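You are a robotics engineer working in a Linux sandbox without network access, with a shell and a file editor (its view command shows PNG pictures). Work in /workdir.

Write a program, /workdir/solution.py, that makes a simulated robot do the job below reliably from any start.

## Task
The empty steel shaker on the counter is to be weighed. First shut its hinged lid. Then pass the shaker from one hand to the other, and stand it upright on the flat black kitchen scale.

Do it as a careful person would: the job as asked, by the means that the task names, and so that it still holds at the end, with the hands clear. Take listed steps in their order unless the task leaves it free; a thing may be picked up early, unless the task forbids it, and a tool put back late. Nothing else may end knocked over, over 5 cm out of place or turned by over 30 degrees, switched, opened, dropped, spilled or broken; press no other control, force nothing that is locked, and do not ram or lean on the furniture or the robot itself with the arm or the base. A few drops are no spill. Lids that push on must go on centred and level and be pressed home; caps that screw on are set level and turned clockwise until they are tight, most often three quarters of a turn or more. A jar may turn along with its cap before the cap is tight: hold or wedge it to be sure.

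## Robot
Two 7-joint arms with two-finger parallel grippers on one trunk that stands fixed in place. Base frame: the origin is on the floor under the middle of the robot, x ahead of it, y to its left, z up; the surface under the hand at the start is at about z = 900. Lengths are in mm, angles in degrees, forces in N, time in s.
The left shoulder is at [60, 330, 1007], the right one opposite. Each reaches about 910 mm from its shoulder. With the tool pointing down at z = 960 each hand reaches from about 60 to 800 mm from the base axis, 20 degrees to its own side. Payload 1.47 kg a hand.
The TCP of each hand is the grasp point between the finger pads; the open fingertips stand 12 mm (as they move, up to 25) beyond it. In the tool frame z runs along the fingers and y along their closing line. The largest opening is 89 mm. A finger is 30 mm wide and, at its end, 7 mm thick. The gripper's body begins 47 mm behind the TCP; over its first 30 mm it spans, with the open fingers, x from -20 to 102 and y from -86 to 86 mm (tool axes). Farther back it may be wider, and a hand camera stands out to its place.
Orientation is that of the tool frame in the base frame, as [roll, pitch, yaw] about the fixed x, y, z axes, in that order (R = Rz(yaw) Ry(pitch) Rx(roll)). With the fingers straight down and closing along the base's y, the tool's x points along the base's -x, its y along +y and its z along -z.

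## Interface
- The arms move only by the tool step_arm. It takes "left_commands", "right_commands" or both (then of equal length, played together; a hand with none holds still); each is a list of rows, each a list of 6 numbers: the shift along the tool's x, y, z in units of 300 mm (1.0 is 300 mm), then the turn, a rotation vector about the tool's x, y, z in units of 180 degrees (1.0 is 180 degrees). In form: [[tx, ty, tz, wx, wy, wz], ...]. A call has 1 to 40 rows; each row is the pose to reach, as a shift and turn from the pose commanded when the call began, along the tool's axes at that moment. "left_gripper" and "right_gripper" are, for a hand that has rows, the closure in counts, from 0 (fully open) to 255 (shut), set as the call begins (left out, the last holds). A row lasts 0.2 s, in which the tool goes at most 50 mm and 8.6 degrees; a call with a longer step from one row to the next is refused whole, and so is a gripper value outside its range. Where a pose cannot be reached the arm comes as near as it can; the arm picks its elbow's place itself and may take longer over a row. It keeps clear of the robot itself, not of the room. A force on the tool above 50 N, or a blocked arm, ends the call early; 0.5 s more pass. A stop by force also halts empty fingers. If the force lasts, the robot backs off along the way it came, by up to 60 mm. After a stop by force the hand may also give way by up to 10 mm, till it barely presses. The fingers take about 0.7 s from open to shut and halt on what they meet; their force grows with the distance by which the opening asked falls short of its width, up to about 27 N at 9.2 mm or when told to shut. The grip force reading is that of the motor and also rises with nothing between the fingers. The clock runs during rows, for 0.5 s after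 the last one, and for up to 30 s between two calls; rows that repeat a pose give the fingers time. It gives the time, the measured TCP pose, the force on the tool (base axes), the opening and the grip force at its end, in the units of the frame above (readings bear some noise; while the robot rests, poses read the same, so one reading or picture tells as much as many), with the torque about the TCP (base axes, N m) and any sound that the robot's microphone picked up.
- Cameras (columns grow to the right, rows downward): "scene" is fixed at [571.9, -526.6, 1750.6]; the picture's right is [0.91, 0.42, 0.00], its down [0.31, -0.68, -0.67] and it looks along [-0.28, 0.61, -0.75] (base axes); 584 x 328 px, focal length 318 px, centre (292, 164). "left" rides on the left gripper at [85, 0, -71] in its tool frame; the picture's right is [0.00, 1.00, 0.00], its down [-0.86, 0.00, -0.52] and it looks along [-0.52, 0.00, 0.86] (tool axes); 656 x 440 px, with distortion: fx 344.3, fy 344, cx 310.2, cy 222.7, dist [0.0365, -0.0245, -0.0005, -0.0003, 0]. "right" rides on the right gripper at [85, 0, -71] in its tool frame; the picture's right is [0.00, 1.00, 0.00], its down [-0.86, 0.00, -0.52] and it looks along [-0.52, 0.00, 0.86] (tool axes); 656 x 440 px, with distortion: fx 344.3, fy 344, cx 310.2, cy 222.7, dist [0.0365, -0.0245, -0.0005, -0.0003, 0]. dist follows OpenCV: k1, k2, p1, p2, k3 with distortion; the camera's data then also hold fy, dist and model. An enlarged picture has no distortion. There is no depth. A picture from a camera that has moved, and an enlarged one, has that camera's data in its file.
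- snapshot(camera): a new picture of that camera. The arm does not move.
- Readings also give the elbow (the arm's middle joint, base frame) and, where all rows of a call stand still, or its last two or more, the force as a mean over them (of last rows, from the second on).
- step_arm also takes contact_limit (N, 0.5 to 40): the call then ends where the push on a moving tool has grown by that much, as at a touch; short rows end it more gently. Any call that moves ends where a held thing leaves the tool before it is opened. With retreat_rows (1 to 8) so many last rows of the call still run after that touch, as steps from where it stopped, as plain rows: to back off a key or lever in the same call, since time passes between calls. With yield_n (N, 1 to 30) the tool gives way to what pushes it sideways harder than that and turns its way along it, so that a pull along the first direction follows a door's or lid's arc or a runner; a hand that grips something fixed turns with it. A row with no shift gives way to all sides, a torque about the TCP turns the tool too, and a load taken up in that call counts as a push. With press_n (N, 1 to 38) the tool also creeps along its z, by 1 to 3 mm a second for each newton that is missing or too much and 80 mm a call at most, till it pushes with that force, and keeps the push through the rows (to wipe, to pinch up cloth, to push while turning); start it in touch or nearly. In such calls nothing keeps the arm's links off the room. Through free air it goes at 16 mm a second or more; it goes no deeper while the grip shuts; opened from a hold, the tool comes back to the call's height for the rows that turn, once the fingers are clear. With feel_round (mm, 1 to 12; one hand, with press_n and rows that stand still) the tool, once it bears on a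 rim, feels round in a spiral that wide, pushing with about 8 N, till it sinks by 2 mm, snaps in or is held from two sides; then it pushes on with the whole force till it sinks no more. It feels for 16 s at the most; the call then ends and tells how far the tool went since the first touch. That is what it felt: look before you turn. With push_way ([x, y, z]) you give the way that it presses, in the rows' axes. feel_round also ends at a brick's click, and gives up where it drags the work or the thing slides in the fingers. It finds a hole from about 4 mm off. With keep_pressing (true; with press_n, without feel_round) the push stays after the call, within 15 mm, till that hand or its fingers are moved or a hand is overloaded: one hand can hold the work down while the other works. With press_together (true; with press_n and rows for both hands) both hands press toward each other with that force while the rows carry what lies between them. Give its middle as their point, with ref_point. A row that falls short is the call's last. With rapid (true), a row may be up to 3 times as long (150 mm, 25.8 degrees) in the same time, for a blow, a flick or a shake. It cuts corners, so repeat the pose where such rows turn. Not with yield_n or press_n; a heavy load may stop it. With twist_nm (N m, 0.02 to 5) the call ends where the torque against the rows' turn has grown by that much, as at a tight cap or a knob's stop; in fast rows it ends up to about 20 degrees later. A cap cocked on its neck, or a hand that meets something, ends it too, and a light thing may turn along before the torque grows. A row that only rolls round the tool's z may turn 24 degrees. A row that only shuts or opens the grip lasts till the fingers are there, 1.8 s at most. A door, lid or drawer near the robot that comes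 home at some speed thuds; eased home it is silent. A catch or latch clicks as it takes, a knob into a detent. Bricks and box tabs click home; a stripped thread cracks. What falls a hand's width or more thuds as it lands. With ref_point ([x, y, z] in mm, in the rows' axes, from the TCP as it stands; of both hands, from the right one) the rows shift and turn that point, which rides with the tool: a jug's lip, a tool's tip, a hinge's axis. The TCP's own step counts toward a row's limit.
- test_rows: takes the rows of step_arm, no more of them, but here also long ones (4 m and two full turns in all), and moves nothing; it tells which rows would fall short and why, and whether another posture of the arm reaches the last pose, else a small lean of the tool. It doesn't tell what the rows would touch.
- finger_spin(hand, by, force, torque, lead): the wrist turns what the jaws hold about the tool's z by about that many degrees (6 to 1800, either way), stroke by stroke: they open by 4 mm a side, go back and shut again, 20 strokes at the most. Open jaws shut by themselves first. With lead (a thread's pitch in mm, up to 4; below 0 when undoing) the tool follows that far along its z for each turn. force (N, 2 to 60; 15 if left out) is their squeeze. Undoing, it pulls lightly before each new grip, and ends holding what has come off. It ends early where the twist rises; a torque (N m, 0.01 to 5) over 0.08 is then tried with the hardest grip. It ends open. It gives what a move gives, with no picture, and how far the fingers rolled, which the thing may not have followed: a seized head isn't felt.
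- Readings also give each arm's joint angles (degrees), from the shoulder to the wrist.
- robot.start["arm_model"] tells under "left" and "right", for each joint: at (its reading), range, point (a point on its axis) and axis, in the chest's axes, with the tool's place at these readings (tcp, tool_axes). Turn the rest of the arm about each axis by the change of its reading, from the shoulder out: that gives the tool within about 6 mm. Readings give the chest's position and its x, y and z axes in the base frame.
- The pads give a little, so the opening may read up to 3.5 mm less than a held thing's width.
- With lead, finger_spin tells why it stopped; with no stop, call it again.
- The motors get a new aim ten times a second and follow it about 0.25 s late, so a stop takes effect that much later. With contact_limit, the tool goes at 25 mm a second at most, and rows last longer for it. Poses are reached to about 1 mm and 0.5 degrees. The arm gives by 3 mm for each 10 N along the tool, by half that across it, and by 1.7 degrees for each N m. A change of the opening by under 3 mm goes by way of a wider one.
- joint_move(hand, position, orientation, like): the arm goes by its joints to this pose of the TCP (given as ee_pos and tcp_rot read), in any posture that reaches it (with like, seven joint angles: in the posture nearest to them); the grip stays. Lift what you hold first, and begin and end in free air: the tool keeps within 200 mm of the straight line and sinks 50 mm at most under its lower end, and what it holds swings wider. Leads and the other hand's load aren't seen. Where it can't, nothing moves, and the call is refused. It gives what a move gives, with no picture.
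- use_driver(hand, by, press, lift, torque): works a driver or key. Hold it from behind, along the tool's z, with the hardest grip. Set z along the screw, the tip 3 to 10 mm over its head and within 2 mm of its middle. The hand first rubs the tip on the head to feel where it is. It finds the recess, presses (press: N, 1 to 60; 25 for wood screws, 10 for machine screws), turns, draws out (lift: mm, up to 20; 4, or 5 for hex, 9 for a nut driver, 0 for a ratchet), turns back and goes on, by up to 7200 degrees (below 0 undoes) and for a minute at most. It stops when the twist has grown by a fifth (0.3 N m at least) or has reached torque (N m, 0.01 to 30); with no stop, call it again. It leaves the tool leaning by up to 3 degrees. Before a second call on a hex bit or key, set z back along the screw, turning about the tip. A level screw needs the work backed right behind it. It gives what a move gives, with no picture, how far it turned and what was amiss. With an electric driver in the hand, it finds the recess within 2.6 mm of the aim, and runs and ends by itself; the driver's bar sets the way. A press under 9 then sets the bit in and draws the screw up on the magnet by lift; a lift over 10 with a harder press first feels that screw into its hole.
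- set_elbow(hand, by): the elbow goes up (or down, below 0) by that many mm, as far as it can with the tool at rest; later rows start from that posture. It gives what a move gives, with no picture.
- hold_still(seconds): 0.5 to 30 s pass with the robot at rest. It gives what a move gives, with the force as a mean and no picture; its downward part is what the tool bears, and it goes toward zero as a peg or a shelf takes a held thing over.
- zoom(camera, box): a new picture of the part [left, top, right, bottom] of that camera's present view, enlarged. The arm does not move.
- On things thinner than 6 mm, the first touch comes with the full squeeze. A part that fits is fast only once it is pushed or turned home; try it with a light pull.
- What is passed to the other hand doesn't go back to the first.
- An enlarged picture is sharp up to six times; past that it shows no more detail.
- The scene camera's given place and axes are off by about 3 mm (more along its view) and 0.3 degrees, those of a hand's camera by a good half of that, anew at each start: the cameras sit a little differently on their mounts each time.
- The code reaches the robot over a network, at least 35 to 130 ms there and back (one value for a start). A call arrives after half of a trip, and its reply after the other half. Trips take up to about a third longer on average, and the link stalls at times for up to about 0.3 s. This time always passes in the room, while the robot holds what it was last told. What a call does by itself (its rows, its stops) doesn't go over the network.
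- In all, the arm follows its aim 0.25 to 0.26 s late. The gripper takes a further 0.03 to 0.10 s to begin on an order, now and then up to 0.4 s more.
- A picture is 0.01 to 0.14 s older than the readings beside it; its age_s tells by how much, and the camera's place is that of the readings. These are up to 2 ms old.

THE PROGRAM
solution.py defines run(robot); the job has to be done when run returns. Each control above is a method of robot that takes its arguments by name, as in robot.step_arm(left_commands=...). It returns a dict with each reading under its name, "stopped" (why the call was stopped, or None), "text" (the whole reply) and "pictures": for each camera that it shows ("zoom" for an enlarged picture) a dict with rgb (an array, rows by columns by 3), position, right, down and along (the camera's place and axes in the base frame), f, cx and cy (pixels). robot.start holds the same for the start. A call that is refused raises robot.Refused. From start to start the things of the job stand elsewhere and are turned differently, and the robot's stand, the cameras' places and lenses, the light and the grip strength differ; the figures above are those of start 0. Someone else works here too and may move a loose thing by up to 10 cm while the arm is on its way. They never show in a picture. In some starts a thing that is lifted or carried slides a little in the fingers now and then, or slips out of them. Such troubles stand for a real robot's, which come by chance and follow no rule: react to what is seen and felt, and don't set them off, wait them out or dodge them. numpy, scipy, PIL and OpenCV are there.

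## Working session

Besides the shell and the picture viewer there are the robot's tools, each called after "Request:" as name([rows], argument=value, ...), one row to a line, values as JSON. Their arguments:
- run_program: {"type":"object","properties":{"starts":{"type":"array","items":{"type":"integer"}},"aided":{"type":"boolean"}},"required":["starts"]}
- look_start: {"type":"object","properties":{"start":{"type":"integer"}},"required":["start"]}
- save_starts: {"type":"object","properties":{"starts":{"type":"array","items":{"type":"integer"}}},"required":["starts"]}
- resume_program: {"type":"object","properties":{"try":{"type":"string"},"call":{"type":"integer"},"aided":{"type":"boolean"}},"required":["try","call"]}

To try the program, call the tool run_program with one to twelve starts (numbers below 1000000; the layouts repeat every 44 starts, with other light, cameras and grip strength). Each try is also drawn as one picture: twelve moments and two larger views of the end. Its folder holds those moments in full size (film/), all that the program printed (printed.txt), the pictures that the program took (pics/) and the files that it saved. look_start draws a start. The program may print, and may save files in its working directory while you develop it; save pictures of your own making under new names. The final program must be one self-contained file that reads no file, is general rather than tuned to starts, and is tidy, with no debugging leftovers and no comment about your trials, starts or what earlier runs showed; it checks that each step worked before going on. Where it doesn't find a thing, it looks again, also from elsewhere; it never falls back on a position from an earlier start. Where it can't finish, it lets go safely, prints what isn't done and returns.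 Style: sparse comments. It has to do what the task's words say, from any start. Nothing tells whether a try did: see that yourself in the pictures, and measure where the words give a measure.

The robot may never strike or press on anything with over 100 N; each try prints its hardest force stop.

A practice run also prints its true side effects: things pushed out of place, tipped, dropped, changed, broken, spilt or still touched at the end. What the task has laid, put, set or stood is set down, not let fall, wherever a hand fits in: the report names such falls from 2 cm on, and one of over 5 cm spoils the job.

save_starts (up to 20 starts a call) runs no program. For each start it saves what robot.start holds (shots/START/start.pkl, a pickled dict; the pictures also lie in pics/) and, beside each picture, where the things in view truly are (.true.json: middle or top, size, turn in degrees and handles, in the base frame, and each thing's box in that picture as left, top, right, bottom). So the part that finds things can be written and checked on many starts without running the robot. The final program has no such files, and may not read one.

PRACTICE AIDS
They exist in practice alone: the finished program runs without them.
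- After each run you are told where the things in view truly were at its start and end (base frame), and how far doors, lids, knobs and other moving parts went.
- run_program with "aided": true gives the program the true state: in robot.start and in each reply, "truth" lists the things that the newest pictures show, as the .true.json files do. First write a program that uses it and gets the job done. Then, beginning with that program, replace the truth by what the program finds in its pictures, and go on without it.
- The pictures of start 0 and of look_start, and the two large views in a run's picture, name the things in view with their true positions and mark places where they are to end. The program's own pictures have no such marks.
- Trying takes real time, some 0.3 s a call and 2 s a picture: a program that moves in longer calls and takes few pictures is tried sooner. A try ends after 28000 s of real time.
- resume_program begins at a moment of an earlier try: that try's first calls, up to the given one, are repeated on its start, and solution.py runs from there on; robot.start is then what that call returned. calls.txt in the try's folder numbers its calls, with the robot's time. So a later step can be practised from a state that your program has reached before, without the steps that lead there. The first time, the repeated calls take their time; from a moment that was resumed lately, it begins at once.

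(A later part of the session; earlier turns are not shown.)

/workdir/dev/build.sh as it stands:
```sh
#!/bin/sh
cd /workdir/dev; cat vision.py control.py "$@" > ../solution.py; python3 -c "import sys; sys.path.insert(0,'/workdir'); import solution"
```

```bash
cd /workdir; for s in 43 41 85; do echo == $s; awk '/grasp/{f=1} f' runs/024_start$s/log.txt | awk '/hand_over/{exit} 1' | grep -v "find_scale\|watch<\|inspect<\|still_there" | sed -E 's/the force on the tool changed by as much as was a//; s/\[[-0-9 ]{19,}\]//; s/ERR\[[^]]*\]//' | cut -c1-135; done
```

```text
== 43
32 70.0 grasp<draw_near l [575 -18 1078] [-84 -15 -11] F[-0 -0 0] T0.03 w70.0/0  
34 73.9 grasp<draw_near l [584 -35 1012] [-86 -15 -11] F[-0 1 -0] T0.06 w70.0/0  
36 75.8 grasp<draw_near l [582 -36 1012] [-86 -15 -10] F[-5 -0 2] T0.80 w37.7/27  
37 77.7 draw_near<_push_away l [585 -36 1018] [-86 -15 -11] F[1 -1 -8] T0.24 w32.0/25  
38 81.2 draw_near<_push_away l [627 -94 1026] [-85 -16 -2] F[-1 1 -9] T0.08 w32.0/25   heard: click
    > check_hold<draw_near track_shaker 2 [626.5 -61.2 906.2] yaw -84.7 tilt 4.7 lid 0 m 0.83/234  0.3 true tilt 5 lid -0.0
41 85.1 set_down<draw_near l [628 -104 1016] [-84 -16 -2] F[-1 -1 -3] T0.09 w32.0/25  STOP  
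42 86.2 set_down<draw_near l [628 -104 1016] [-85 -16 -2] F[-0 0 -0] T0.03 w88.6/0  
43 88.2 set_down<draw_near l [625 -81 1093] [-86 -21 -10] F[-1 0 -0] T0.03 w88.6/0  
    > find_shaker<inspect search_shaker 1 [625.5 -65.3 900.0] yaw -82.9 tilt 0.0 lid 0 m 0.73/233  1.1 true tilt 1 lid -0.0
46 101.2 grasp<draw_near l [623 -85 1079] [-83 -18 -11] F[0 0 0] T0.05 w70.2/0  
48 105.1 grasp<draw_near l [628 -103 1012] [-85 -16 -6] F[-1 0 1] T0.03 w70.2/0  
50 106.5 grasp<draw_near l [627 -104 1012] [-85 -16 -5] F[-3 0 2] T0.52 w32.5/28  
51 107.8 draw_near<pass_shaker l [628 -103 1018] [-85 -16 -5] F[0 0 -10] T0.23 w32.2/27  
52 114.2 draw_near<pass_shaker l [490 -60 1026] [-84 -16 -2] F[0 -0 -10] T0.18 w32.2/28  
    > check_hold<draw_near track_shaker 2 [489.6 -36.5 909.4] yaw -84.8 tilt 9.9 lid 0 m 0.84/275  -0.8 true tilt 8 lid -0.0
55 119.2 set_down<draw_near l [491 -82 1013] [-84 -16 -2] F[0 0 -5] T0.22 w32.2/28  STOP  
56 120.6 set_down<draw_near l [492 -81 1012] [-84 -16 -2] F[0 0 -0] T0.04 w88.2/0  
57 122.6 set_down<draw_near l [489 -60 1089] [-84 -16 -2] F[-0 0 -0] T0.02 w88.2/0  
    > find_shaker<inspect search_shaker 1 [489.7 -43.8 900.0] yaw -83.2 tilt 0.0 lid 0 m 0.88/230  0.8 true tilt 0 lid -0.0
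60 131.0 grasp<pick_up l [493 -78 1080] [97 0 0] F[-0 0 -0] T0.02 w70.6/0  
62 134.9 grasp<pick_up l [494 -77 1010] [97 0 0] F[-0 0 1] T0.05 w70.6/0  
63 136.1 grasp<pick_up l [494 -78 1010] [96 -0 -0] F[0 0 0] T0.02 w70.6/0  
65 137.5 grasp<pick_up l [492 -79 1010] [96 -0 -0] F[-2 -1 2] T0.30 w32.2/27  
66 139.8 pick_up<pass_shaker l [494 -79 1050] [96 -0 -0] F[0 -0 -10] T0.25 w32.2/28  
68 141.9 carry<pass_shaker l [491 -54 1053] [90 -0 0] F[-1 -1 -10] T0.25 w32.2/28  
== 41
32 64.8 grasp<draw_near l [683 234 1079] [8 4 -26] F[-0 -1 0] T0.01 w69.8/0  
34 68.9 grasp<draw_near l [714 237 1012] [5 2 -26] F[-1 0 0] T0.02 w69.8/0  
35 70.1 grasp<draw_near l [715 236 1014] [6 3 -26] F[0 0 -0] T0.03 w69.8/0  
37 71.5 grasp<draw_near l [715 236 1014] [6 3 -26] F[1 -0 -0] T0.08 w31.8/22  
38 73.1 draw_near<_push_away l [715 236 1022] [6 3 -26] F[-0 0 -8] T0.04 w31.8/22  
39 76.7 draw_near<_push_away l [790 230 1023] [6 3 -26] F[-1 1 -8] T0.10 w31.8/22  
    > check_hold<draw_near track_shaker 2 [754.4 227.2 902.1] yaw 5.7 tilt 5.2 lid 0 m 0.84/244  0.7 true tilt 5 lid -0.0
42 80.0 set_down<draw_near l [800 231 1014] [6 3 -26] F[1 1 -5] T0.04 w31.8/22  
43 81.2 set_down<draw_near l [800 231 1013] [6 3 -26] F[1 0 0] T0.01 w89.0/0  
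44 83.2 set_down<draw_near l [764 228 1086] [6 3 -26] F[-1 -0 1] T0.04 w89.0/0  
    > find_shaker<inspect search_shaker 1 [756.9 227.5 900.0] yaw 5.7 tilt 0.0 lid 0 m 0.87/232  0.7 true tilt 0 lid -0.0
47 96.1 grasp<draw_near l [772 232 1078] [6 -1 -24] F[0 -0 0] T0.02 w70.1/0  
49 100.0 grasp<draw_near l [798 230 1013] [5 -0 -20] F[-0 -0 0] T0.04 w70.1/0  
50 101.2 grasp<draw_near l [799 232 1012] [5 -0 -20] F[-0 0 1] T0.04 w70.1/0  
52 103.4 grasp<draw_near l [799 232 1011] [5 0 -20] F[-0 2 -0] T0.45 w31.9/22  
53 105.5 draw_near<pass_shaker l [798 231 1023] [5 -0 -20] F[-0 -0 -7] T0.09 w31.9/22  
54 114.2 draw_near<pass_shaker l [627 125 1019] [4 1 -20] F[1 1 -6] T0.06 w31.9/22  
    > check_hold<draw_near track_shaker 2 [590.7 122.7 903.6] yaw 4.1 tilt 5.2 lid 0 m 0.66/326  0.1 true tilt 4 lid -0.0
57 117.9 set_down<draw_near l [639 126 1012] [4 1 -20] F[0 0 -4] T0.11 w31.9/22  STOP  
58 119.1 set_down<draw_near l [638 125 1012] [4 2 -20] F[1 1 0] T0.04 w88.2/0  
59 121.1 set_down<draw_near l [613 122 1088] [4 1 -20] F[0 1 1] T0.03 w88.2/0  
    > find_shaker<inspect search_shaker 1 [597.6 123.5 900.0] yaw 6.2 tilt 0.0 lid 0 m 0.83/230  2.2 true tilt 0 lid -0.0
62 129.2 grasp<pick_up l [631 127 1080] [-174 -1 -1] F[0 -1 -0] T0.05 w69.5/0  
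64 133.1 grasp<pick_up l [633 124 1011] [-175 0 -0] F[1 1 0] T0.04 w69.5/0  
65 134.4 grasp<pick_up l [632 125 1010] [-176 -0 -0] F[-0 -0 0] T0.04 w69.5/0  
67 135.8 grasp<pick_up l [632 125 1010] [-176 -0 -0] F[0 -1 1] T0.24 w32.0/22  
68 138.0 pick_up<pass_shaker l [632 126 1050] [-176 -0 -0] F[0 1 -10] T0.18 w32.0/21  
70 146.8 carry<pass_shaker l [585 88 1054] [87 0 0] F[1 0 -10] T0.17 w32.0/22  
71 147.5 carry<pass_shaker l [586 88 1054] [90 0 -0] F[0 -1 -10] T0.23 w32.0/22  
== 85
34 67.0 grasp<draw_near l [684 235 1076] [8 3 -26] F[0 0 1] T0.05 w69.9/0  
36 70.9 grasp<draw_near l [714 235 1014] [4 2 -26] F[-0 -1 0] T0.02 w69.9/0  
38 72.3 grasp<draw_near l [714 235 1014] [5 2 -26] F[0 0 0] T0.05 w32.1/22  
39 73.9 draw_near<_push_away l [714 236 1024] [4 2 -26] F[-0 0 -8] T0.09 w32.1/22  
40 77.5 draw_near<_push_away l [789 228 1023] [4 2 -26] F[-0 0 -8] T0.08 w32.1/22  
    > check_hold<draw_near track_shaker 2 [754.2 224.9 904.4] yaw 4.4 tilt 5.6 lid 0 m 0.86/250  -0.6 true tilt 5 lid -0.0
43 81.2 set_down<draw_near l [800 229 1014] [4 2 -26] F[2 -0 -1] T0.09 w32.1/22  
44 83.7 set_down<draw_near l [799 229 1015] [4 2 -26] F[1 0 1] T0.05 w88.8/0  
45 85.7 set_down<draw_near l [765 226 1083] [4 2 -26] F[-0 -0 0] T0.02 w88.8/0  
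    > find_shaker<inspect search_shaker 1 [757.4 225.7 900.0] yaw 4.8 tilt 0.0 lid 0 m 0.85/234  -0.2 true tilt 0 lid -0.0
48 98.5 grasp<draw_near l [774 230 1079] [5 -1 -24] F[-1 -1 -1] T0.02 w70.0/0  
50 102.4 grasp<draw_near l [799 228 1012] [4 -1 -20] F[1 1 -0] T0.04 w70.0/0  
52 104.3 grasp<draw_near l [798 228 1012] [4 0 -20] F[-2 2 1] T0.46 w31.7/21  
53 105.7 draw_near<pass_shaker l [799 227 1020] [4 -1 -20] F[-1 0 -10] T0.09 w31.7/21  
54 114.6 draw_near<pass_shaker l [627 118 1023] [4 1 -20] F[-0 -0 -9] T0.09 w31.7/21  
    > check_hold<draw_near track_shaker 2 [596.3 115.2 911.5] yaw 3.6 tilt 6.2 lid 0 m 0.66/285  -0.4 true tilt 6 lid -0.0
57 118.5 set_down<draw_near l [640 118 1013] [4 1 -20] F[-1 0 -5] T0.12 w31.7/21  STOP  
58 120.1 set_down<draw_near l [639 118 1013] [4 1 -20] F[1 0 -4] T0.02 w31.7/21  STOP  
59 121.6 set_down<draw_near l [639 118 1013] [4 1 -20] F[0 1 -5] T0.10 w31.7/21  STOP  
60 122.8 set_down<draw_near l [639 118 1013] [4 0 -19] F[1 -1 -0] T0.04 w88.7/0  
61 124.8 set_down<draw_near l [612 118 1088] [4 0 -19] F[0 0 -0] T0.03 w88.7/0  
    > find_shaker<inspect search_shaker 1 [599.1 115.5 900.0] yaw 4.9 tilt 0.0 lid 0 m 0.87/230  0.9 true tilt 0 lid -0.0
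64 132.9 grasp<pick_up l [632 118 1080] [-175 -0 -2] F[-1 1 -1] T0.04 w69.4/0  
66 136.8 grasp<pick_up l [633 118 1010] [-176 -0 -1] F[0 -0 -0] T0.02 w69.4/0  
68 138.2 grasp<pick_up l [633 118 1010] [-176 0 -0] F[-1 2 1] T0.21 w32.3/22  
69 140.6 pick_up<pass_shaker l [634 117 1052] [-176 0 -0] F[-1 -0 -10] T0.19 w32.3/22  
71 149.4 carry<pass_shaker l [587 90 1052] [90 -0 0] F[1 1 -10] T0.17 w32.3/22  
```

View /workdir/runs/024_start41/film.png

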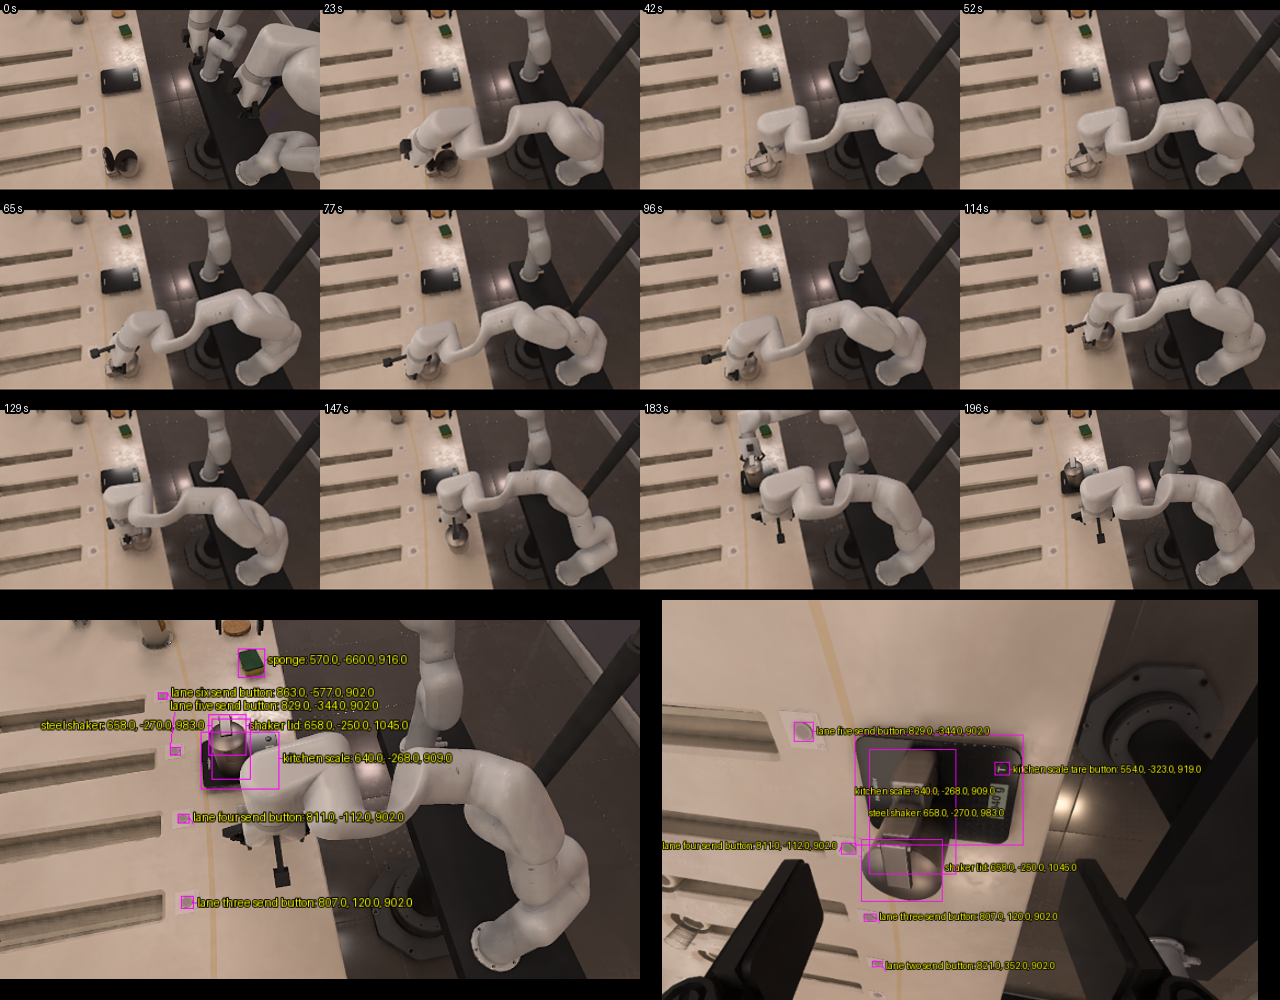

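```bash
cd /workdir; dev/build.sh debug.py; grep -c "_push_away\|_forced" solution.py; ls runs | sed 's/.*start//' | sort -n | uniq | tr '\n' ' '
```

```text
0
0 3 4 6 11 12 18 19 21 30 31 32 33 34 35 36 37 38 39 40 41 42 43 45 46 47 48 49 50 51 52 53 54 57 58 59 60 61 63 64 67 71 73 85 93 97 100 104 4411 4415 4418 44021 44022 44024 44025 44026 44028 44030 44031 440012 
```

Request:
run_program(starts=[88038,88082,88041,88043,88032,88033,88039,88042,88034,88015,88021,88037], aided=false)

```text
start 88038: the program ran to its end; ended at 168 s after 97 calls; force stops 0; side effects: none; picture: runs/025_start88038/film.png
truly, at the start (base frame, mm): shaker lid middle [701.0, 276.0, 1088.0], turned to 100.0 degrees (shut 0.0, open 100.0); steel shaker middle [677.0, 252.0, 965.0], turned 43.0 degrees; kitchen scale pan top [658.0, -206.0, 918.0], turned -90.0 degrees
truly, at the end (base frame, mm): shaker lid middle [659.0, -191.0, 1045.0], turned to -0.0 degrees (shut 0.0, open 100.0); steel shaker middle [659.0, -210.0, 983.0], turned -90.0 degrees; kitchen scale tare button middle [554.0, -261.0, 919.0], slid to -0.0 (shut 0.0, open 2.0); kitchen scale middle [640.0, -206.0, 909.0], turned -90.0 degrees; lane two send button middle [821.0, 252.0, 902.0], slid to -0.0 (shut 0.0, open 2.0); lane five send button middle [829.0, -444.0, 902.0], slid to -0.0 (shut 0.0, open 2.0); lane three send button middle [807.0, 20.0, 902.0], slid to -0.0 (shut 0.0, open 2.0); lane four send button middle [811.0, -212.0, 902.0], slid to -0.0 (shut 0.0, open 2.0)
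truly, parts that move: shaker lid turns from 0 (shut) to 100 (open) degrees: 100 at the start, -0 to 100 on the way, -0 at the end; kitchen scale tare button slides from 0 (shut) to 2 (open) mm: -0 at the start, -0 to -0 on the way, -0 at the end; lane five send button slides from 0 (shut) to 2 (open) mm: -0 at the start, -0 to -0 on the way, -0 at the end; lane four send button slides from 0 (shut) to 2 (open) mm: -0 at the start, -0 to -0 on the way, -0 at the end; lane two send button slides from 0 (shut) to 2 (open) mm: -0 at the start, -0 to -0 on the way, -0 at the end; lane three send button slides from 0 (shut) to 2 (open) mm: -0 at the start, -0 to -0 on the way, -0 at the end; lane one send button slides from 0 (shut) to 2 (open) mm: -0 at the start, -0 to -0 on the way, -0 at the end; lane six send button slides from 0 (shut) to 2 (open) mm: -0 at the start, -0 to -0 on the way, -0 at the end
Done: the lid is shut, and the shaker has changed hands and stands on the scale.

start 88082: the program ran to its end; ended at 173 s after 91 calls; force stops 0; side effects: none; picture: runs/025_start88082/film.png
truly, at the start (base frame, mm): shaker lid middle [701.0, 276.0, 1088.0], turned to 100.0 degrees (shut 0.0, open 100.0); steel shaker middle [677.0, 252.0, 965.0], turned 43.0 degrees; kitchen scale pan top [658.0, -206.0, 918.0], turned -90.0 degrees; kitchen scale tare button middle [554.0, -261.0, 919.0], slid to -0.0 (shut 0.0, open 2.0); kitchen scale middle [640.0, -206.0, 909.0], turned -90.0 degrees
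truly, at the end (base frame, mm): shaker lid middle [657.0, -187.0, 1045.0], turned to -0.0 degrees (shut 0.0, open 100.0); steel shaker middle [657.0, -206.0, 983.0], turned -91.0 degrees; kitchen scale tare button middle [554.0, -261.0, 919.0], slid to -0.0 (shut 0.0, open 2.0); kitchen scale middle [640.0, -206.0, 909.0], turned -90.0 degrees; lane two send button middle [821.0, 252.0, 902.0], slid to -0.0 (shut 0.0, open 2.0); lane five send button middle [829.0, -444.0, 902.0], slid to -0.0 (shut 0.0, open 2.0); lane three send button middle [807.0, 20.0, 902.0], slid to -0.0 (shut 0.0, open 2.0); lane four send button middle [811.0, -212.0, 902.0], slid to -0.0 (shut 0.0, open 2.0)
truly, parts that move: shaker lid turns from 0 (shut) to 100 (open) degrees: 100 at the start, -0 to 100 on the way, -0 at the end; kitchen scale tare button slides from 0 (shut) to 2 (open) mm: -0 at the start, -0 to -0 on the way, -0 at the end; lane five send button slides from 0 (shut) to 2 (open) mm: -0 at the start, -0 to -0 on the way, -0 at the end; lane four send button slides from 0 (shut) to 2 (open) mm: -0 at the start, -0 to -0 on the way, -0 at the end; lane three send button slides from 0 (shut) to 2 (open) mm: -0 at the start, -0 to -0 on the way, -0 at the end; lane two send button slides from 0 (shut) to 2 (open) mm: -0 at the start, -0 to -0 on the way, -0 at the end; lane one send button slides from 0 (shut) to 2 (open) mm: -0 at the start, -0 to -0 on the way, -0 at the end; lane six send button slides from 0 (shut) to 2 (open) mm: -0 at the start, -0 to -0 on the way, -0 at the end
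Done: the lid is shut, and the shaker has changed hands and stands on the scale.

start 88041: the program ran to its end; ended at 225 s after 146 calls; force stops 0; side effects: none; picture: runs/025_start88041/film.png
truly, at the start (base frame, mm): shaker lid middle [705.0, 235.0, 1088.0], turned to 100.0 degrees (shut 0.0, open 100.0); steel shaker middle [671.0, 232.0, 965.0], turned 5.0 degrees; kitchen scale pan top [658.0, -268.0, 918.0], turned -90.0 degrees
truly, at the end (base frame, mm): shaker lid middle [659.0, -252.0, 1045.0], turned to -0.0 degrees (shut 0.0, open 100.0); steel shaker middle [659.0, -271.0, 983.0], turned -90.0 degrees; kitchen scale tare button middle [554.0, -323.0, 919.0], slid to -0.0 (shut 0.0, open 2.0); kitchen scale middle [640.0, -268.0, 909.0], turned -90.0 degrees; sponge middle [570.0, -660.0, 916.0]; lane three send button middle [807.0, 120.0, 902.0], slid to -0.0 (shut 0.0, open 2.0); lane five send button middle [829.0, -344.0, 902.0], slid to -0.0 (shut 0.0, open 2.0); lane two send button middle [821.0, 352.0, 902.0], slid to -0.0 (shut 0.0, open 2.0); lane six send button middle [863.0, -577.0, 902.0], slid to -0.0 (shut 0.0, open 2.0)
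truly, parts that move: shaker lid turns from 0 (shut) to 100 (open) degrees: 100 at the start, -0 to 100 on the way, -0 at the end; kitchen scale tare button slides from 0 (shut) to 2 (open) mm: -0 at the start, -0 to -0 on the way, -0 at the end; lane five send button slides from 0 (shut) to 2 (open) mm: -0 at the start, -0 to -0 on the way, -0 at the end; lane six send button slides from 0 (shut) to 2 (open) mm: -0 at the start, -0 to -0 on the way, -0 at the end; lane two send button slides from 0 (shut) to 2 (open) mm: -0 at the start, -0 to -0 on the way, -0 at the end; lane three send button slides from 0 (shut) to 2 (open) mm: -0 at the start, -0 to -0 on the way, -0 at the end; lane four send button slides from 0 (shut) to 2 (open) mm: -0 at the start, -0 to -0 on the way, -0 at the end; lane one send button slides from 0 (shut) to 2 (open) mm: -0 at the start, -0 to -0 on the way, -0 at the end
Done: the lid is shut, and the shaker has changed hands and stands on the scale.

start 88043: the program ran to its end; ended at 122 s after 72 calls; force stops 0; side effects: none; picture: runs/025_start88043/film.png
truly, at the start (base frame, mm): shaker lid middle [584.0, -30.0, 1088.0], turned to 100.0 degrees (shut 0.0, open 100.0); steel shaker middle [582.0, 4.0, 965.0], turned -87.0 degrees; kitchen scale pan top [508.0, -241.0, 918.0], turned -90.0 degrees; kitchen scale tare button middle [404.0, -296.0, 919.0], slid to -0.0 (shut 0.0, open 2.0); kitchen scale middle [490.0, -241.0, 909.0], turned -90.0 degrees
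truly, at the end (base frame, mm): shaker lid middle [508.0, -222.0, 1045.0], turned to -0.0 degrees (shut 0.0, open 100.0); steel shaker middle [508.0, -242.0, 983.0], turned -90.0 degrees; sponge middle [420.0, -560.0, 916.0]; kitchen scale tare button middle [404.0, -296.0, 919.0], slid to -0.0 (shut 0.0, open 2.0); kitchen scale middle [490.0, -241.0, 909.0], turned -90.0 degrees; lane four send button middle [661.0, -12.0, 902.0], slid to -0.0 (shut 0.0, open 2.0); lane three send button middle [657.0, 220.0, 902.0], slid to -0.0 (shut 0.0, open 2.0); lane six send button middle [713.0, -477.0, 902.0], slid to -0.0 (shut 0.0, open 2.0); lane five send button middle [679.0, -244.0, 902.0], slid to -0.0 (shut 0.0, open 2.0); sugar syrup pump middle [715.0, -760.0, 1093.0], slid to -0.0 (shut 0.0, open 18.0); coaster middle [450.0, -770.0, 915.0], turned -76.0 degrees
truly, parts that move: shaker lid turns from 0 (shut) to 100 (open) degrees: 100 at the start, -0 to 100 on the way, -0 at the end; kitchen scale tare button slides from 0 (shut) to 2 (open) mm: -0 at the start, -0 to -0 on the way, -0 at the end; lane six send button slides from 0 (shut) to 2 (open) mm: -0 at the start, -0 to -0 on the way, -0 at the end; lane five send button slides from 0 (shut) to 2 (open) mm: -0 at the start, -0 to -0 on the way, -0 at the end; sugar syrup pump slides from 0 (shut) to 18 (open) mm: -0 at the start, -0 to -0 on the way, -0 at the end; lane four send button slides from 0 (shut) to 2 (open) mm: -0 at the start, -0 to -0 on the way, -0 at the end; lane three send button slides from 0 (shut) to 2 (open) mm: -0 at the start, -0 to -0 on the way, -0 at the end; lane two send button slides from 0 (shut) to 2 (open) mm: -0 at the start, -0 to -0 on the way, -0 at the end
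Done: the lid is shut, and the shaker has changed hands and stands on the scale.

start 88032: the program ran to its end; ended at 112 s after 67 calls; force stops 0; side effects: none; picture: runs/025_start88032/film.png
truly, at the start (base frame, mm): shaker lid middle [445.0, 341.0, 1088.0], turned to 100.0 degrees (shut 0.0, open 100.0); steel shaker middle [418.0, 320.0, 965.0], turned 39.0 degrees; kitchen scale pan top [385.0, -200.0, 918.0], turned -90.0 degrees; kitchen scale tare button middle [281.0, -255.0, 919.0], slid to -0.0 (shut 0.0, open 2.0); kitchen scale middle [367.0, -200.0, 909.0], turned -90.0 degrees; lane five send button middle [629.0, -344.0, 902.0], slid to -0.0 (shut 0.0, open 2.0)
truly, at the end (base frame, mm): shaker lid middle [384.0, -178.0, 1045.0], turned to -0.0 degrees (shut 0.0, open 100.0); steel shaker middle [384.0, -198.0, 983.0], turned -90.0 degrees; kitchen scale tare button middle [281.0, -255.0, 919.0], slid to -0.0 (shut 0.0, open 2.0); kitchen scale middle [367.0, -200.0, 909.0], turned -90.0 degrees; lane three send button middle [607.0, 120.0, 902.0], slid to -0.0 (shut 0.0, open 2.0); sponge middle [370.0, -660.0, 916.0]; lane five send button middle [629.0, -344.0, 902.0], slid to -0.0 (shut 0.0, open 2.0)
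truly, parts that move: shaker lid turns from 0 (shut) to 100 (open) degrees: 100 at the start, -0 to 100 on the way, -0 at the end; kitchen scale tare button slides from 0 (shut) to 2 (open) mm: -0 at the start, -0 to -0 on the way, -0 at the end; lane five send button slides from 0 (shut) to 2 (open) mm: -0 at the start, -0 to -0 on the way, -0 at the end; lane two send button slides from 0 (shut) to 2 (open) mm: -0 at the start, -0 to -0 on the way, -0 at the end; lane three send button slides from 0 (shut) to 2 (open) mm: -0 at the start, -0 to -0 on the way, -0 at the end; lane one send button slides from 0 (shut) to 2 (open) mm: -0 at the start, -0 to -0 on the way, -0 at the end; lane four send button slides from 0 (shut) to 2 (open) mm: -0 at the start, -0 to -0 on the way, -0 at the end
Done: the lid is shut, and the shaker has changed hands and stands on the scale.

start 88033: the program ran to its end; ended at 121 s after 67 calls; force stops 0; side effects: none; picture: runs/025_start88033/film.png
truly, at the start (base frame, mm): shaker lid middle [512.0, 190.0, 1088.0], turned to 100.0 degrees (shut 0.0, open 100.0); steel shaker middle [484.0, 211.0, 965.0], turned -36.0 degrees; kitchen scale pan top [508.0, -261.0, 918.0], turned -90.0 degrees; kitchen scale tare button middle [404.0, -316.0, 919.0], slid to -0.0 (shut 0.0, open 2.0); kitchen scale middle [490.0, -261.0, 909.0], turned -90.0 degrees
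truly, at the end (base frame, mm): shaker lid middle [508.0, -242.0, 1045.0], turned to -0.0 degrees (shut 0.0, open 100.0); steel shaker middle [508.0, -261.0, 983.0], turned -90.0 degrees; kitchen scale tare button middle [404.0, -316.0, 919.0], slid to -0.0 (shut 0.0, open 2.0); sponge middle [420.0, -610.0, 916.0]; kitchen scale middle [490.0, -261.0, 909.0], turned -90.0 degrees; lane three send button middle [657.0, 170.0, 902.0], slid to -0.0 (shut 0.0, open 2.0); lane four send button middle [661.0, -62.0, 902.0], slid to -0.0 (shut 0.0, open 2.0); lane six send button middle [713.0, -527.0, 902.0], slid to -0.0 (shut 0.0, open 2.0); lane five send button middle [679.0, -294.0, 902.0], slid to -0.0 (shut 0.0, open 2.0); sugar syrup pump middle [715.0, -810.0, 1093.0], slid to -0.0 (shut 0.0, open 18.0)
truly, parts that move: shaker lid turns from 0 (shut) to 100 (open) degrees: 100 at the start, -0 to 100 on the way, -0 at the end; kitchen scale tare button slides from 0 (shut) to 2 (open) mm: -0 at the start, -0 to -0 on the way, -0 at the end; lane six send button slides from 0 (shut) to 2 (open) mm: -0 at the start, -0 to -0 on the way, -0 at the end; lane five send button slides from 0 (shut) to 2 (open) mm: -0 at the start, -0 to -0 on the way, -0 at the end; sugar syrup pump slides from 0 (shut) to 18 (open) mm: -0 at the start, -0 to -0 on the way, -0 at the end; lane three send button slides from 0 (shut) to 2 (open) mm: -0 at the start, -0 to -0 on the way, -0 at the end; lane two send button slides from 0 (shut) to 2 (open) mm: -0 at the start, -0 to -0 on the way, -0 at the end; lane four send button slides from 0 (shut) to 2 (open) mm: -0 at the start, -0 to -0 on the way, -0 at the end
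Done: the lid is shut, and the shaker has changed hands and stands on the scale.

start 88039: the program ran to its end; ended at 153 s after 96 calls; force stops 0; side effects: none; picture: runs/025_start88039/film.png
truly, at the start (base frame, mm): shaker lid middle [399.0, 217.0, 1033.0], turned to 6.9 degrees (shut 0.0, open 100.0); steel shaker middle [387.0, 233.0, 965.0], turned 127.0 degrees; kitchen scale pan top [508.0, -255.0, 918.0], turned -90.0 degrees; kitchen scale tare button middle [404.0, -310.0, 919.0], slid to -0.0 (shut 0.0, open 2.0); kitchen scale middle [490.0, -255.0, 909.0], turned -90.0 degrees
truly, at the end (base frame, mm): shaker lid middle [509.0, -234.0, 1045.0], turned to -0.0 degrees (shut 0.0, open 100.0); steel shaker middle [509.0, -253.0, 983.0], turned -90.0 degrees; kitchen scale tare button middle [404.0, -310.0, 919.0], slid to -0.0 (shut 0.0, open 2.0); kitchen scale middle [490.0, -255.0, 909.0], turned -90.0 degrees; lane three send button middle [657.0, 120.0, 902.0], slid to -0.0 (shut 0.0, open 2.0); sponge middle [420.0, -660.0, 916.0]; lane five send button middle [679.0, -344.0, 902.0], slid to -0.0 (shut 0.0, open 2.0); lane four send button middle [661.0, -111.0, 902.0], slid to -0.0 (shut 0.0, open 2.0); lane six send button middle [713.0, -577.0, 902.0], slid to -0.0 (shut 0.0, open 2.0)
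truly, parts that move: shaker lid turns from 0 (shut) to 100 (open) degrees: 6.9 at the start, -0 to 6.9 on the way, -0 at the end; kitchen scale tare button slides from 0 (shut) to 2 (open) mm: -0 at the start, -0 to -0 on the way, -0 at the end; lane five send button slides from 0 (shut) to 2 (open) mm: -0 at the start, -0 to -0 on the way, -0 at the end; lane six send button slides from 0 (shut) to 2 (open) mm: -0 at the start, -0 to -0 on the way, -0 at the end; lane three send button slides from 0 (shut) to 2 (open) mm: -0 at the start, -0 to -0 on the way, -0 at the end; lane two send button slides from 0 (shut) to 2 (open) mm: -0 at the start, -0 to -0 on the way, -0 at the end; lane four send button slides from 0 (shut) to 2 (open) mm: -0 at the start, -0 to -0 on the way, -0 at the end
Done: the lid is shut, and the shaker has changed hands and stands on the scale.

start 88042: the program ran to its end; ended at 140 s after 86 calls; force stops 0; side effects: none; picture: runs/025_start88042/film.png
truly, at the start (base frame, mm): shaker lid middle [368.0, -13.0, 1088.0], turned to 100.0 degrees (shut 0.0, open 100.0); steel shaker middle [334.0, -12.0, 965.0], turned -1.0 degrees; kitchen scale pan top [458.0, -353.0, 918.0], turned -90.0 degrees; lane three send button middle [607.0, 120.0, 902.0], slid to -0.0 (shut 0.0, open 2.0); lane four send button middle [611.0, -112.0, 902.0], slid to -0.0 (shut 0.0, open 2.0)
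truly, at the end (base frame, mm): shaker lid middle [458.0, -335.0, 1045.0], turned to -0.0 degrees (shut 0.0, open 100.0); steel shaker middle [458.0, -354.0, 983.0], turned -90.0 degrees; sponge middle [370.0, -660.0, 916.0]; kitchen scale tare button middle [354.0, -408.0, 919.0], slid to -0.0 (shut 0.0, open 2.0); kitchen scale middle [440.0, -353.0, 909.0], turned -90.0 degrees; lane four send button middle [611.0, -112.0, 902.0], slid to -0.0 (shut 0.0, open 2.0); lane three send button middle [607.0, 120.0, 902.0], slid to -0.0 (shut 0.0, open 2.0); lane six send button middle [663.0, -577.0, 902.0], slid to -0.0 (shut 0.0, open 2.0); sugar syrup pump middle [665.0, -860.0, 1093.0], slid to -0.0 (shut 0.0, open 18.0); lane five send button middle [629.0, -344.0, 902.0], slid to -0.0 (shut 0.0, open 2.0); coaster middle [400.0, -870.0, 915.0], turned -76.0 degrees; coaster middle [400.0, -870.0, 909.0], turned -83.0 degrees; coaster middle [400.0, -870.0, 903.0], turned -90.0 degrees
truly, parts that move: shaker lid turns from 0 (shut) to 100 (open) degrees: 100 at the start, -0 to 100 on the way, -0 at the end; lane three send button slides from 0 (shut) to 2 (open) mm: -0 at the start, -0 to -0 on the way, -0 at the end; lane four send button slides from 0 (shut) to 2 (open) mm: -0 at the start, -0 to -0 on the way, -0 at the end; kitchen scale tare button slides from 0 (shut) to 2 (open) mm: -0 at the start, -0 to -0 on the way, -0 at the end; lane six send button slides from 0 (shut) to 2 (open) mm: -0 at the start, -0 to -0 on the way, -0 at the end; lane five send button slides from 0 (shut) to 2 (open) mm: -0 at the start, -0 to -0 on the way, -0 at the end; sugar syrup pump slides from 0 (shut) to 18 (open) mm: -0 at the start, -0 to -0 on the way, -0 at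 the end
Done: the lid is shut, and the shaker has changed hands and stands on the scale.

start 88034: the program ran to its end; ended at 123 s after 71 calls; force stops 0; side effects: none; picture: runs/025_start88034/film.png
truly, at the start (base frame, mm): shaker lid middle [402.0, -121.0, 1088.0], turned to 100.0 degrees (shut 0.0, open 100.0); steel shaker middle [388.0, -90.0, 965.0], turned -66.0 degrees; kitchen scale pan top [508.0, -325.0, 918.0], turned -90.0 degrees
truly, at the end (base frame, mm): shaker lid middle [507.0, -303.0, 1045.0], turned to -0.0 degrees (shut 0.0, open 100.0); steel shaker middle [507.0, -323.0, 983.0], turned -90.0 degrees; kitchen scale tare button middle [404.0, -380.0, 919.0], slid to -0.0 (shut 0.0, open 2.0); sponge middle [420.0, -660.0, 916.0]; kitchen scale middle [490.0, -325.0, 909.0], turned -90.0 degrees; lane three send button middle [657.0, 120.0, 902.0], slid to -0.0 (shut 0.0, open 2.0); lane four send button middle [661.0, -112.0, 902.0], slid to -0.0 (shut 0.0, open 2.0); lane six send button middle [713.0, -577.0, 902.0], slid to -0.0 (shut 0.0, open 2.0); lane five send button middle [679.0, -344.0, 902.0], slid to -0.0 (shut 0.0, open 2.0); sugar syrup pump middle [715.0, -860.0, 1093.0], slid to -0.0 (shut 0.0, open 18.0)
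truly, parts that move: shaker lid turns from 0 (shut) to 100 (open) degrees: 100 at the start, -0 to 100 on the way, -0 at the end; kitchen scale tare button slides from 0 (shut) to 2 (open) mm: -0 at the start, -0 to -0 on the way, -0 at the end; lane six send button slides from 0 (shut) to 2 (open) mm: -0 at the start, -0 to -0 on the way, -0 at the end; lane five send button slides from 0 (shut) to 2 (open) mm: -0 at the start, -0 to -0 on the way, -0 at the end; sugar syrup pump slides from 0 (shut) to 18 (open) mm: -0 at the start, -0 to -0 on the way, -0 at the end; lane four send button slides from 0 (shut) to 2 (open) mm: -0 at the start, -0 to -0 on the way, -0 at the end; lane three send button slides from 0 (shut) to 2 (open) mm: -0 at the start, -0 to -0 on the way, -0 at the end
Done: the lid is shut, and the shaker has changed hands and stands on the scale.

start 88015: the program ran to its end; ended at 122 s after 69 calls; force stops 0; side effects: none; picture: runs/025_start88015/film.png
truly, at the start (base frame, mm): shaker lid middle [512.0, 270.0, 1088.0], turned to 100.0 degrees (shut 0.0, open 100.0); steel shaker middle [545.0, 279.0, 965.0], turned -165.0 degrees; kitchen scale pan top [603.0, -150.0, 918.0], turned -90.0 degrees; kitchen scale tare button middle [499.0, -205.0, 919.0], slid to -0.0 (shut 0.0, open 2.0); kitchen scale middle [585.0, -150.0, 909.0], turned -90.0 degrees; lane four send button middle [711.0, -62.0, 902.0], slid to -0.0 (shut 0.0, open 2.0)
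truly, at the end (base frame, mm): shaker lid middle [602.0, -129.0, 1045.0], turned to -0.0 degrees (shut 0.0, open 100.0); steel shaker middle [601.0, -149.0, 983.0], turned -91.0 degrees; kitchen scale tare button middle [499.0, -205.0, 919.0], slid to -0.0 (shut 0.0, open 2.0); lane three send button middle [707.0, 170.0, 902.0], slid to -0.0 (shut 0.0, open 2.0); lane five send button middle [729.0, -294.0, 902.0], slid to -0.0 (shut 0.0, open 2.0); kitchen scale middle [585.0, -150.0, 909.0], turned -90.0 degrees; lane four send button middle [711.0, -62.0, 902.0], slid to -0.0 (shut 0.0, open 2.0); sponge middle [470.0, -610.0, 916.0]; lane six send button middle [763.0, -527.0, 902.0], slid to -0.0 (shut 0.0, open 2.0); lane two send button middle [721.0, 402.0, 902.0], slid to -0.0 (shut 0.0, open 2.0)
truly, parts that move: shaker lid turns from 0 (shut) to 100 (open) degrees: 100 at the start, -0 to 100 on the way, -0 at the end; kitchen scale tare button slides from 0 (shut) to 2 (open) mm: -0 at the start, -0 to -0 on the way, -0 at the end; lane four send button slides from 0 (shut) to 2 (open) mm: -0 at the start, -0 to -0 on the way, -0 at the end; lane five send button slides from 0 (shut) to 2 (open) mm: -0 at the start, -0 to -0 on the way, -0 at the end; lane six send button slides from 0 (shut) to 2 (open) mm: -0 at the start, -0 to -0 on the way, -0 at the end; lane three send button slides from 0 (shut) to 2 (open) mm: -0 at the start, -0 to -0 on the way, -0 at the end; lane two send button slides from 0 (shut) to 2 (open) mm: -0 at the start, -0 to -0 on the way, -0 at the end; lane one send button slides from 0 (shut) to 2 (open) mm: -0 at the start, -0 to -0 on the way, -0 at the end
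Done: the lid is shut, and the shaker has changed hands and stands on the scale.

start 88021: the program ran to its end; ended at 123 s after 76 calls; force stops 1, the hardest at 50 N; side effects: none; picture: runs/025_start88021/film.png
truly, at the start (base frame, mm): shaker lid middle [623.0, 108.0, 1088.0], turned to 100.0 degrees (shut 0.0, open 100.0); steel shaker middle [590.0, 116.0, 965.0], turned -14.0 degrees; kitchen scale pan top [558.0, -261.0, 918.0], turned -90.0 degrees; kitchen scale tare button middle [454.0, -316.0, 919.0], slid to -0.0 (shut 0.0, open 2.0); kitchen scale middle [540.0, -261.0, 909.0], turned -90.0 degrees
truly, at the end (base frame, mm): shaker lid middle [558.0, -242.0, 1045.0], turned to -0.0 degrees (shut 0.0, open 100.0); steel shaker middle [558.0, -262.0, 983.0], turned -90.0 degrees; kitchen scale tare button middle [454.0, -316.0, 919.0], slid to -0.0 (shut 0.0, open 2.0); sponge middle [470.0, -610.0, 916.0]; kitchen scale middle [540.0, -261.0, 909.0], turned -90.0 degrees; lane three send button middle [707.0, 170.0, 902.0], slid to -0.0 (shut 0.0, open 2.0); lane four send button middle [711.0, -62.0, 902.0], slid to -0.0 (shut 0.0, open 2.0); lane six send button middle [763.0, -527.0, 902.0], slid to -0.0 (shut 0.0, open 2.0); lane five send button middle [729.0, -294.0, 902.0], slid to -0.0 (shut 0.0, open 2.0)
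truly, parts that move: shaker lid turns from 0 (shut) to 100 (open) degrees: 100 at the start, -0 to 100 on the way, -0 at the end; kitchen scale tare button slides from 0 (shut) to 2 (open) mm: -0 at the start, -0 to -0 on the way, -0 at the end; lane six send button slides from 0 (shut) to 2 (open) mm: -0 at the start, -0 to -0 on the way, -0 at the end; lane five send button slides from 0 (shut) to 2 (open) mm: -0 at the start, -0 to -0 on the way, -0 at the end; lane three send button slides from 0 (shut) to 2 (open) mm: -0 at the start, -0 to -0 on the way, -0 at the end; lane four send button slides from 0 (shut) to 2 (open) mm: -0 at the start, -0 to -0 on the way, -0 at the end; lane two send button slides from 0 (shut) to 2 (open) mm: -0 at the start, -0 to -0 on the way, -0 at the end
Done: the lid is shut, and the shaker has changed hands and stands on the scale.

start 88037: the program ran to its end; ended at 167 s after 104 calls; force stops 0; side effects: none; picture: runs/025_start88037/film.png
truly, at the start (base frame, mm): shaker lid middle [573.0, 277.0, 1088.0], turned to 100.0 degrees (shut 0.0, open 100.0); steel shaker middle [553.0, 249.0, 965.0], turned 54.0 degrees; kitchen scale pan top [558.0, -162.0, 918.0], turned -90.0 degrees; kitchen scale tare button middle [454.0, -217.0, 919.0], slid to -0.0 (shut 0.0, open 2.0); kitchen scale middle [540.0, -162.0, 909.0], turned -90.0 degrees
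truly, at the end (base frame, mm): shaker lid middle [559.0, -142.0, 1045.0], turned to -0.0 degrees (shut 0.0, open 100.0); steel shaker middle [559.0, -162.0, 983.0], turned -90.0 degrees; kitchen scale tare button middle [454.0, -217.0, 919.0], slid to -0.0 (shut 0.0, open 2.0); kitchen scale middle [540.0, -162.0, 909.0], turned -90.0 degrees; lane three send button middle [707.0, 220.0, 902.0], slid to -0.0 (shut 0.0, open 2.0); sponge middle [470.0, -560.0, 916.0]; lane five send button middle [729.0, -244.0, 902.0], slid to -0.0 (shut 0.0, open 2.0); lane four send button middle [711.0, -12.0, 902.0], slid to -0.0 (shut 0.0, open 2.0); lane six send button middle [763.0, -477.0, 902.0], slid to -0.0 (shut 0.0, open 2.0)
truly, parts that move: shaker lid turns from 0 (shut) to 100 (open) degrees: 100 at the start, -0 to 100 on the way, -0 at the end; kitchen scale tare button slides from 0 (shut) to 2 (open) mm: -0 at the start, -0 to -0 on the way, -0 at the end; lane five send button slides from 0 (shut) to 2 (open) mm: -0 at the start, -0 to -0 on the way, -0 at the end; lane six send button slides from 0 (shut) to 2 (open) mm: -0 at the start, -0 to -0 on the way, -0 at the end; lane three send button slides from 0 (shut) to 2 (open) mm: -0 at the start, -0 to -0 on the way, -0 at the end; lane two send button slides from 0 (shut) to 2 (open) mm: -0 at the start, -0 to -0 on the way, -0 at the end; lane four send button slides from 0 (shut) to 2 (open) mm: -0 at the start, -0 to -0 on the way, -0 at the end
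Done: the lid is shut, and the shaker has changed hands and stands on the scale.
```

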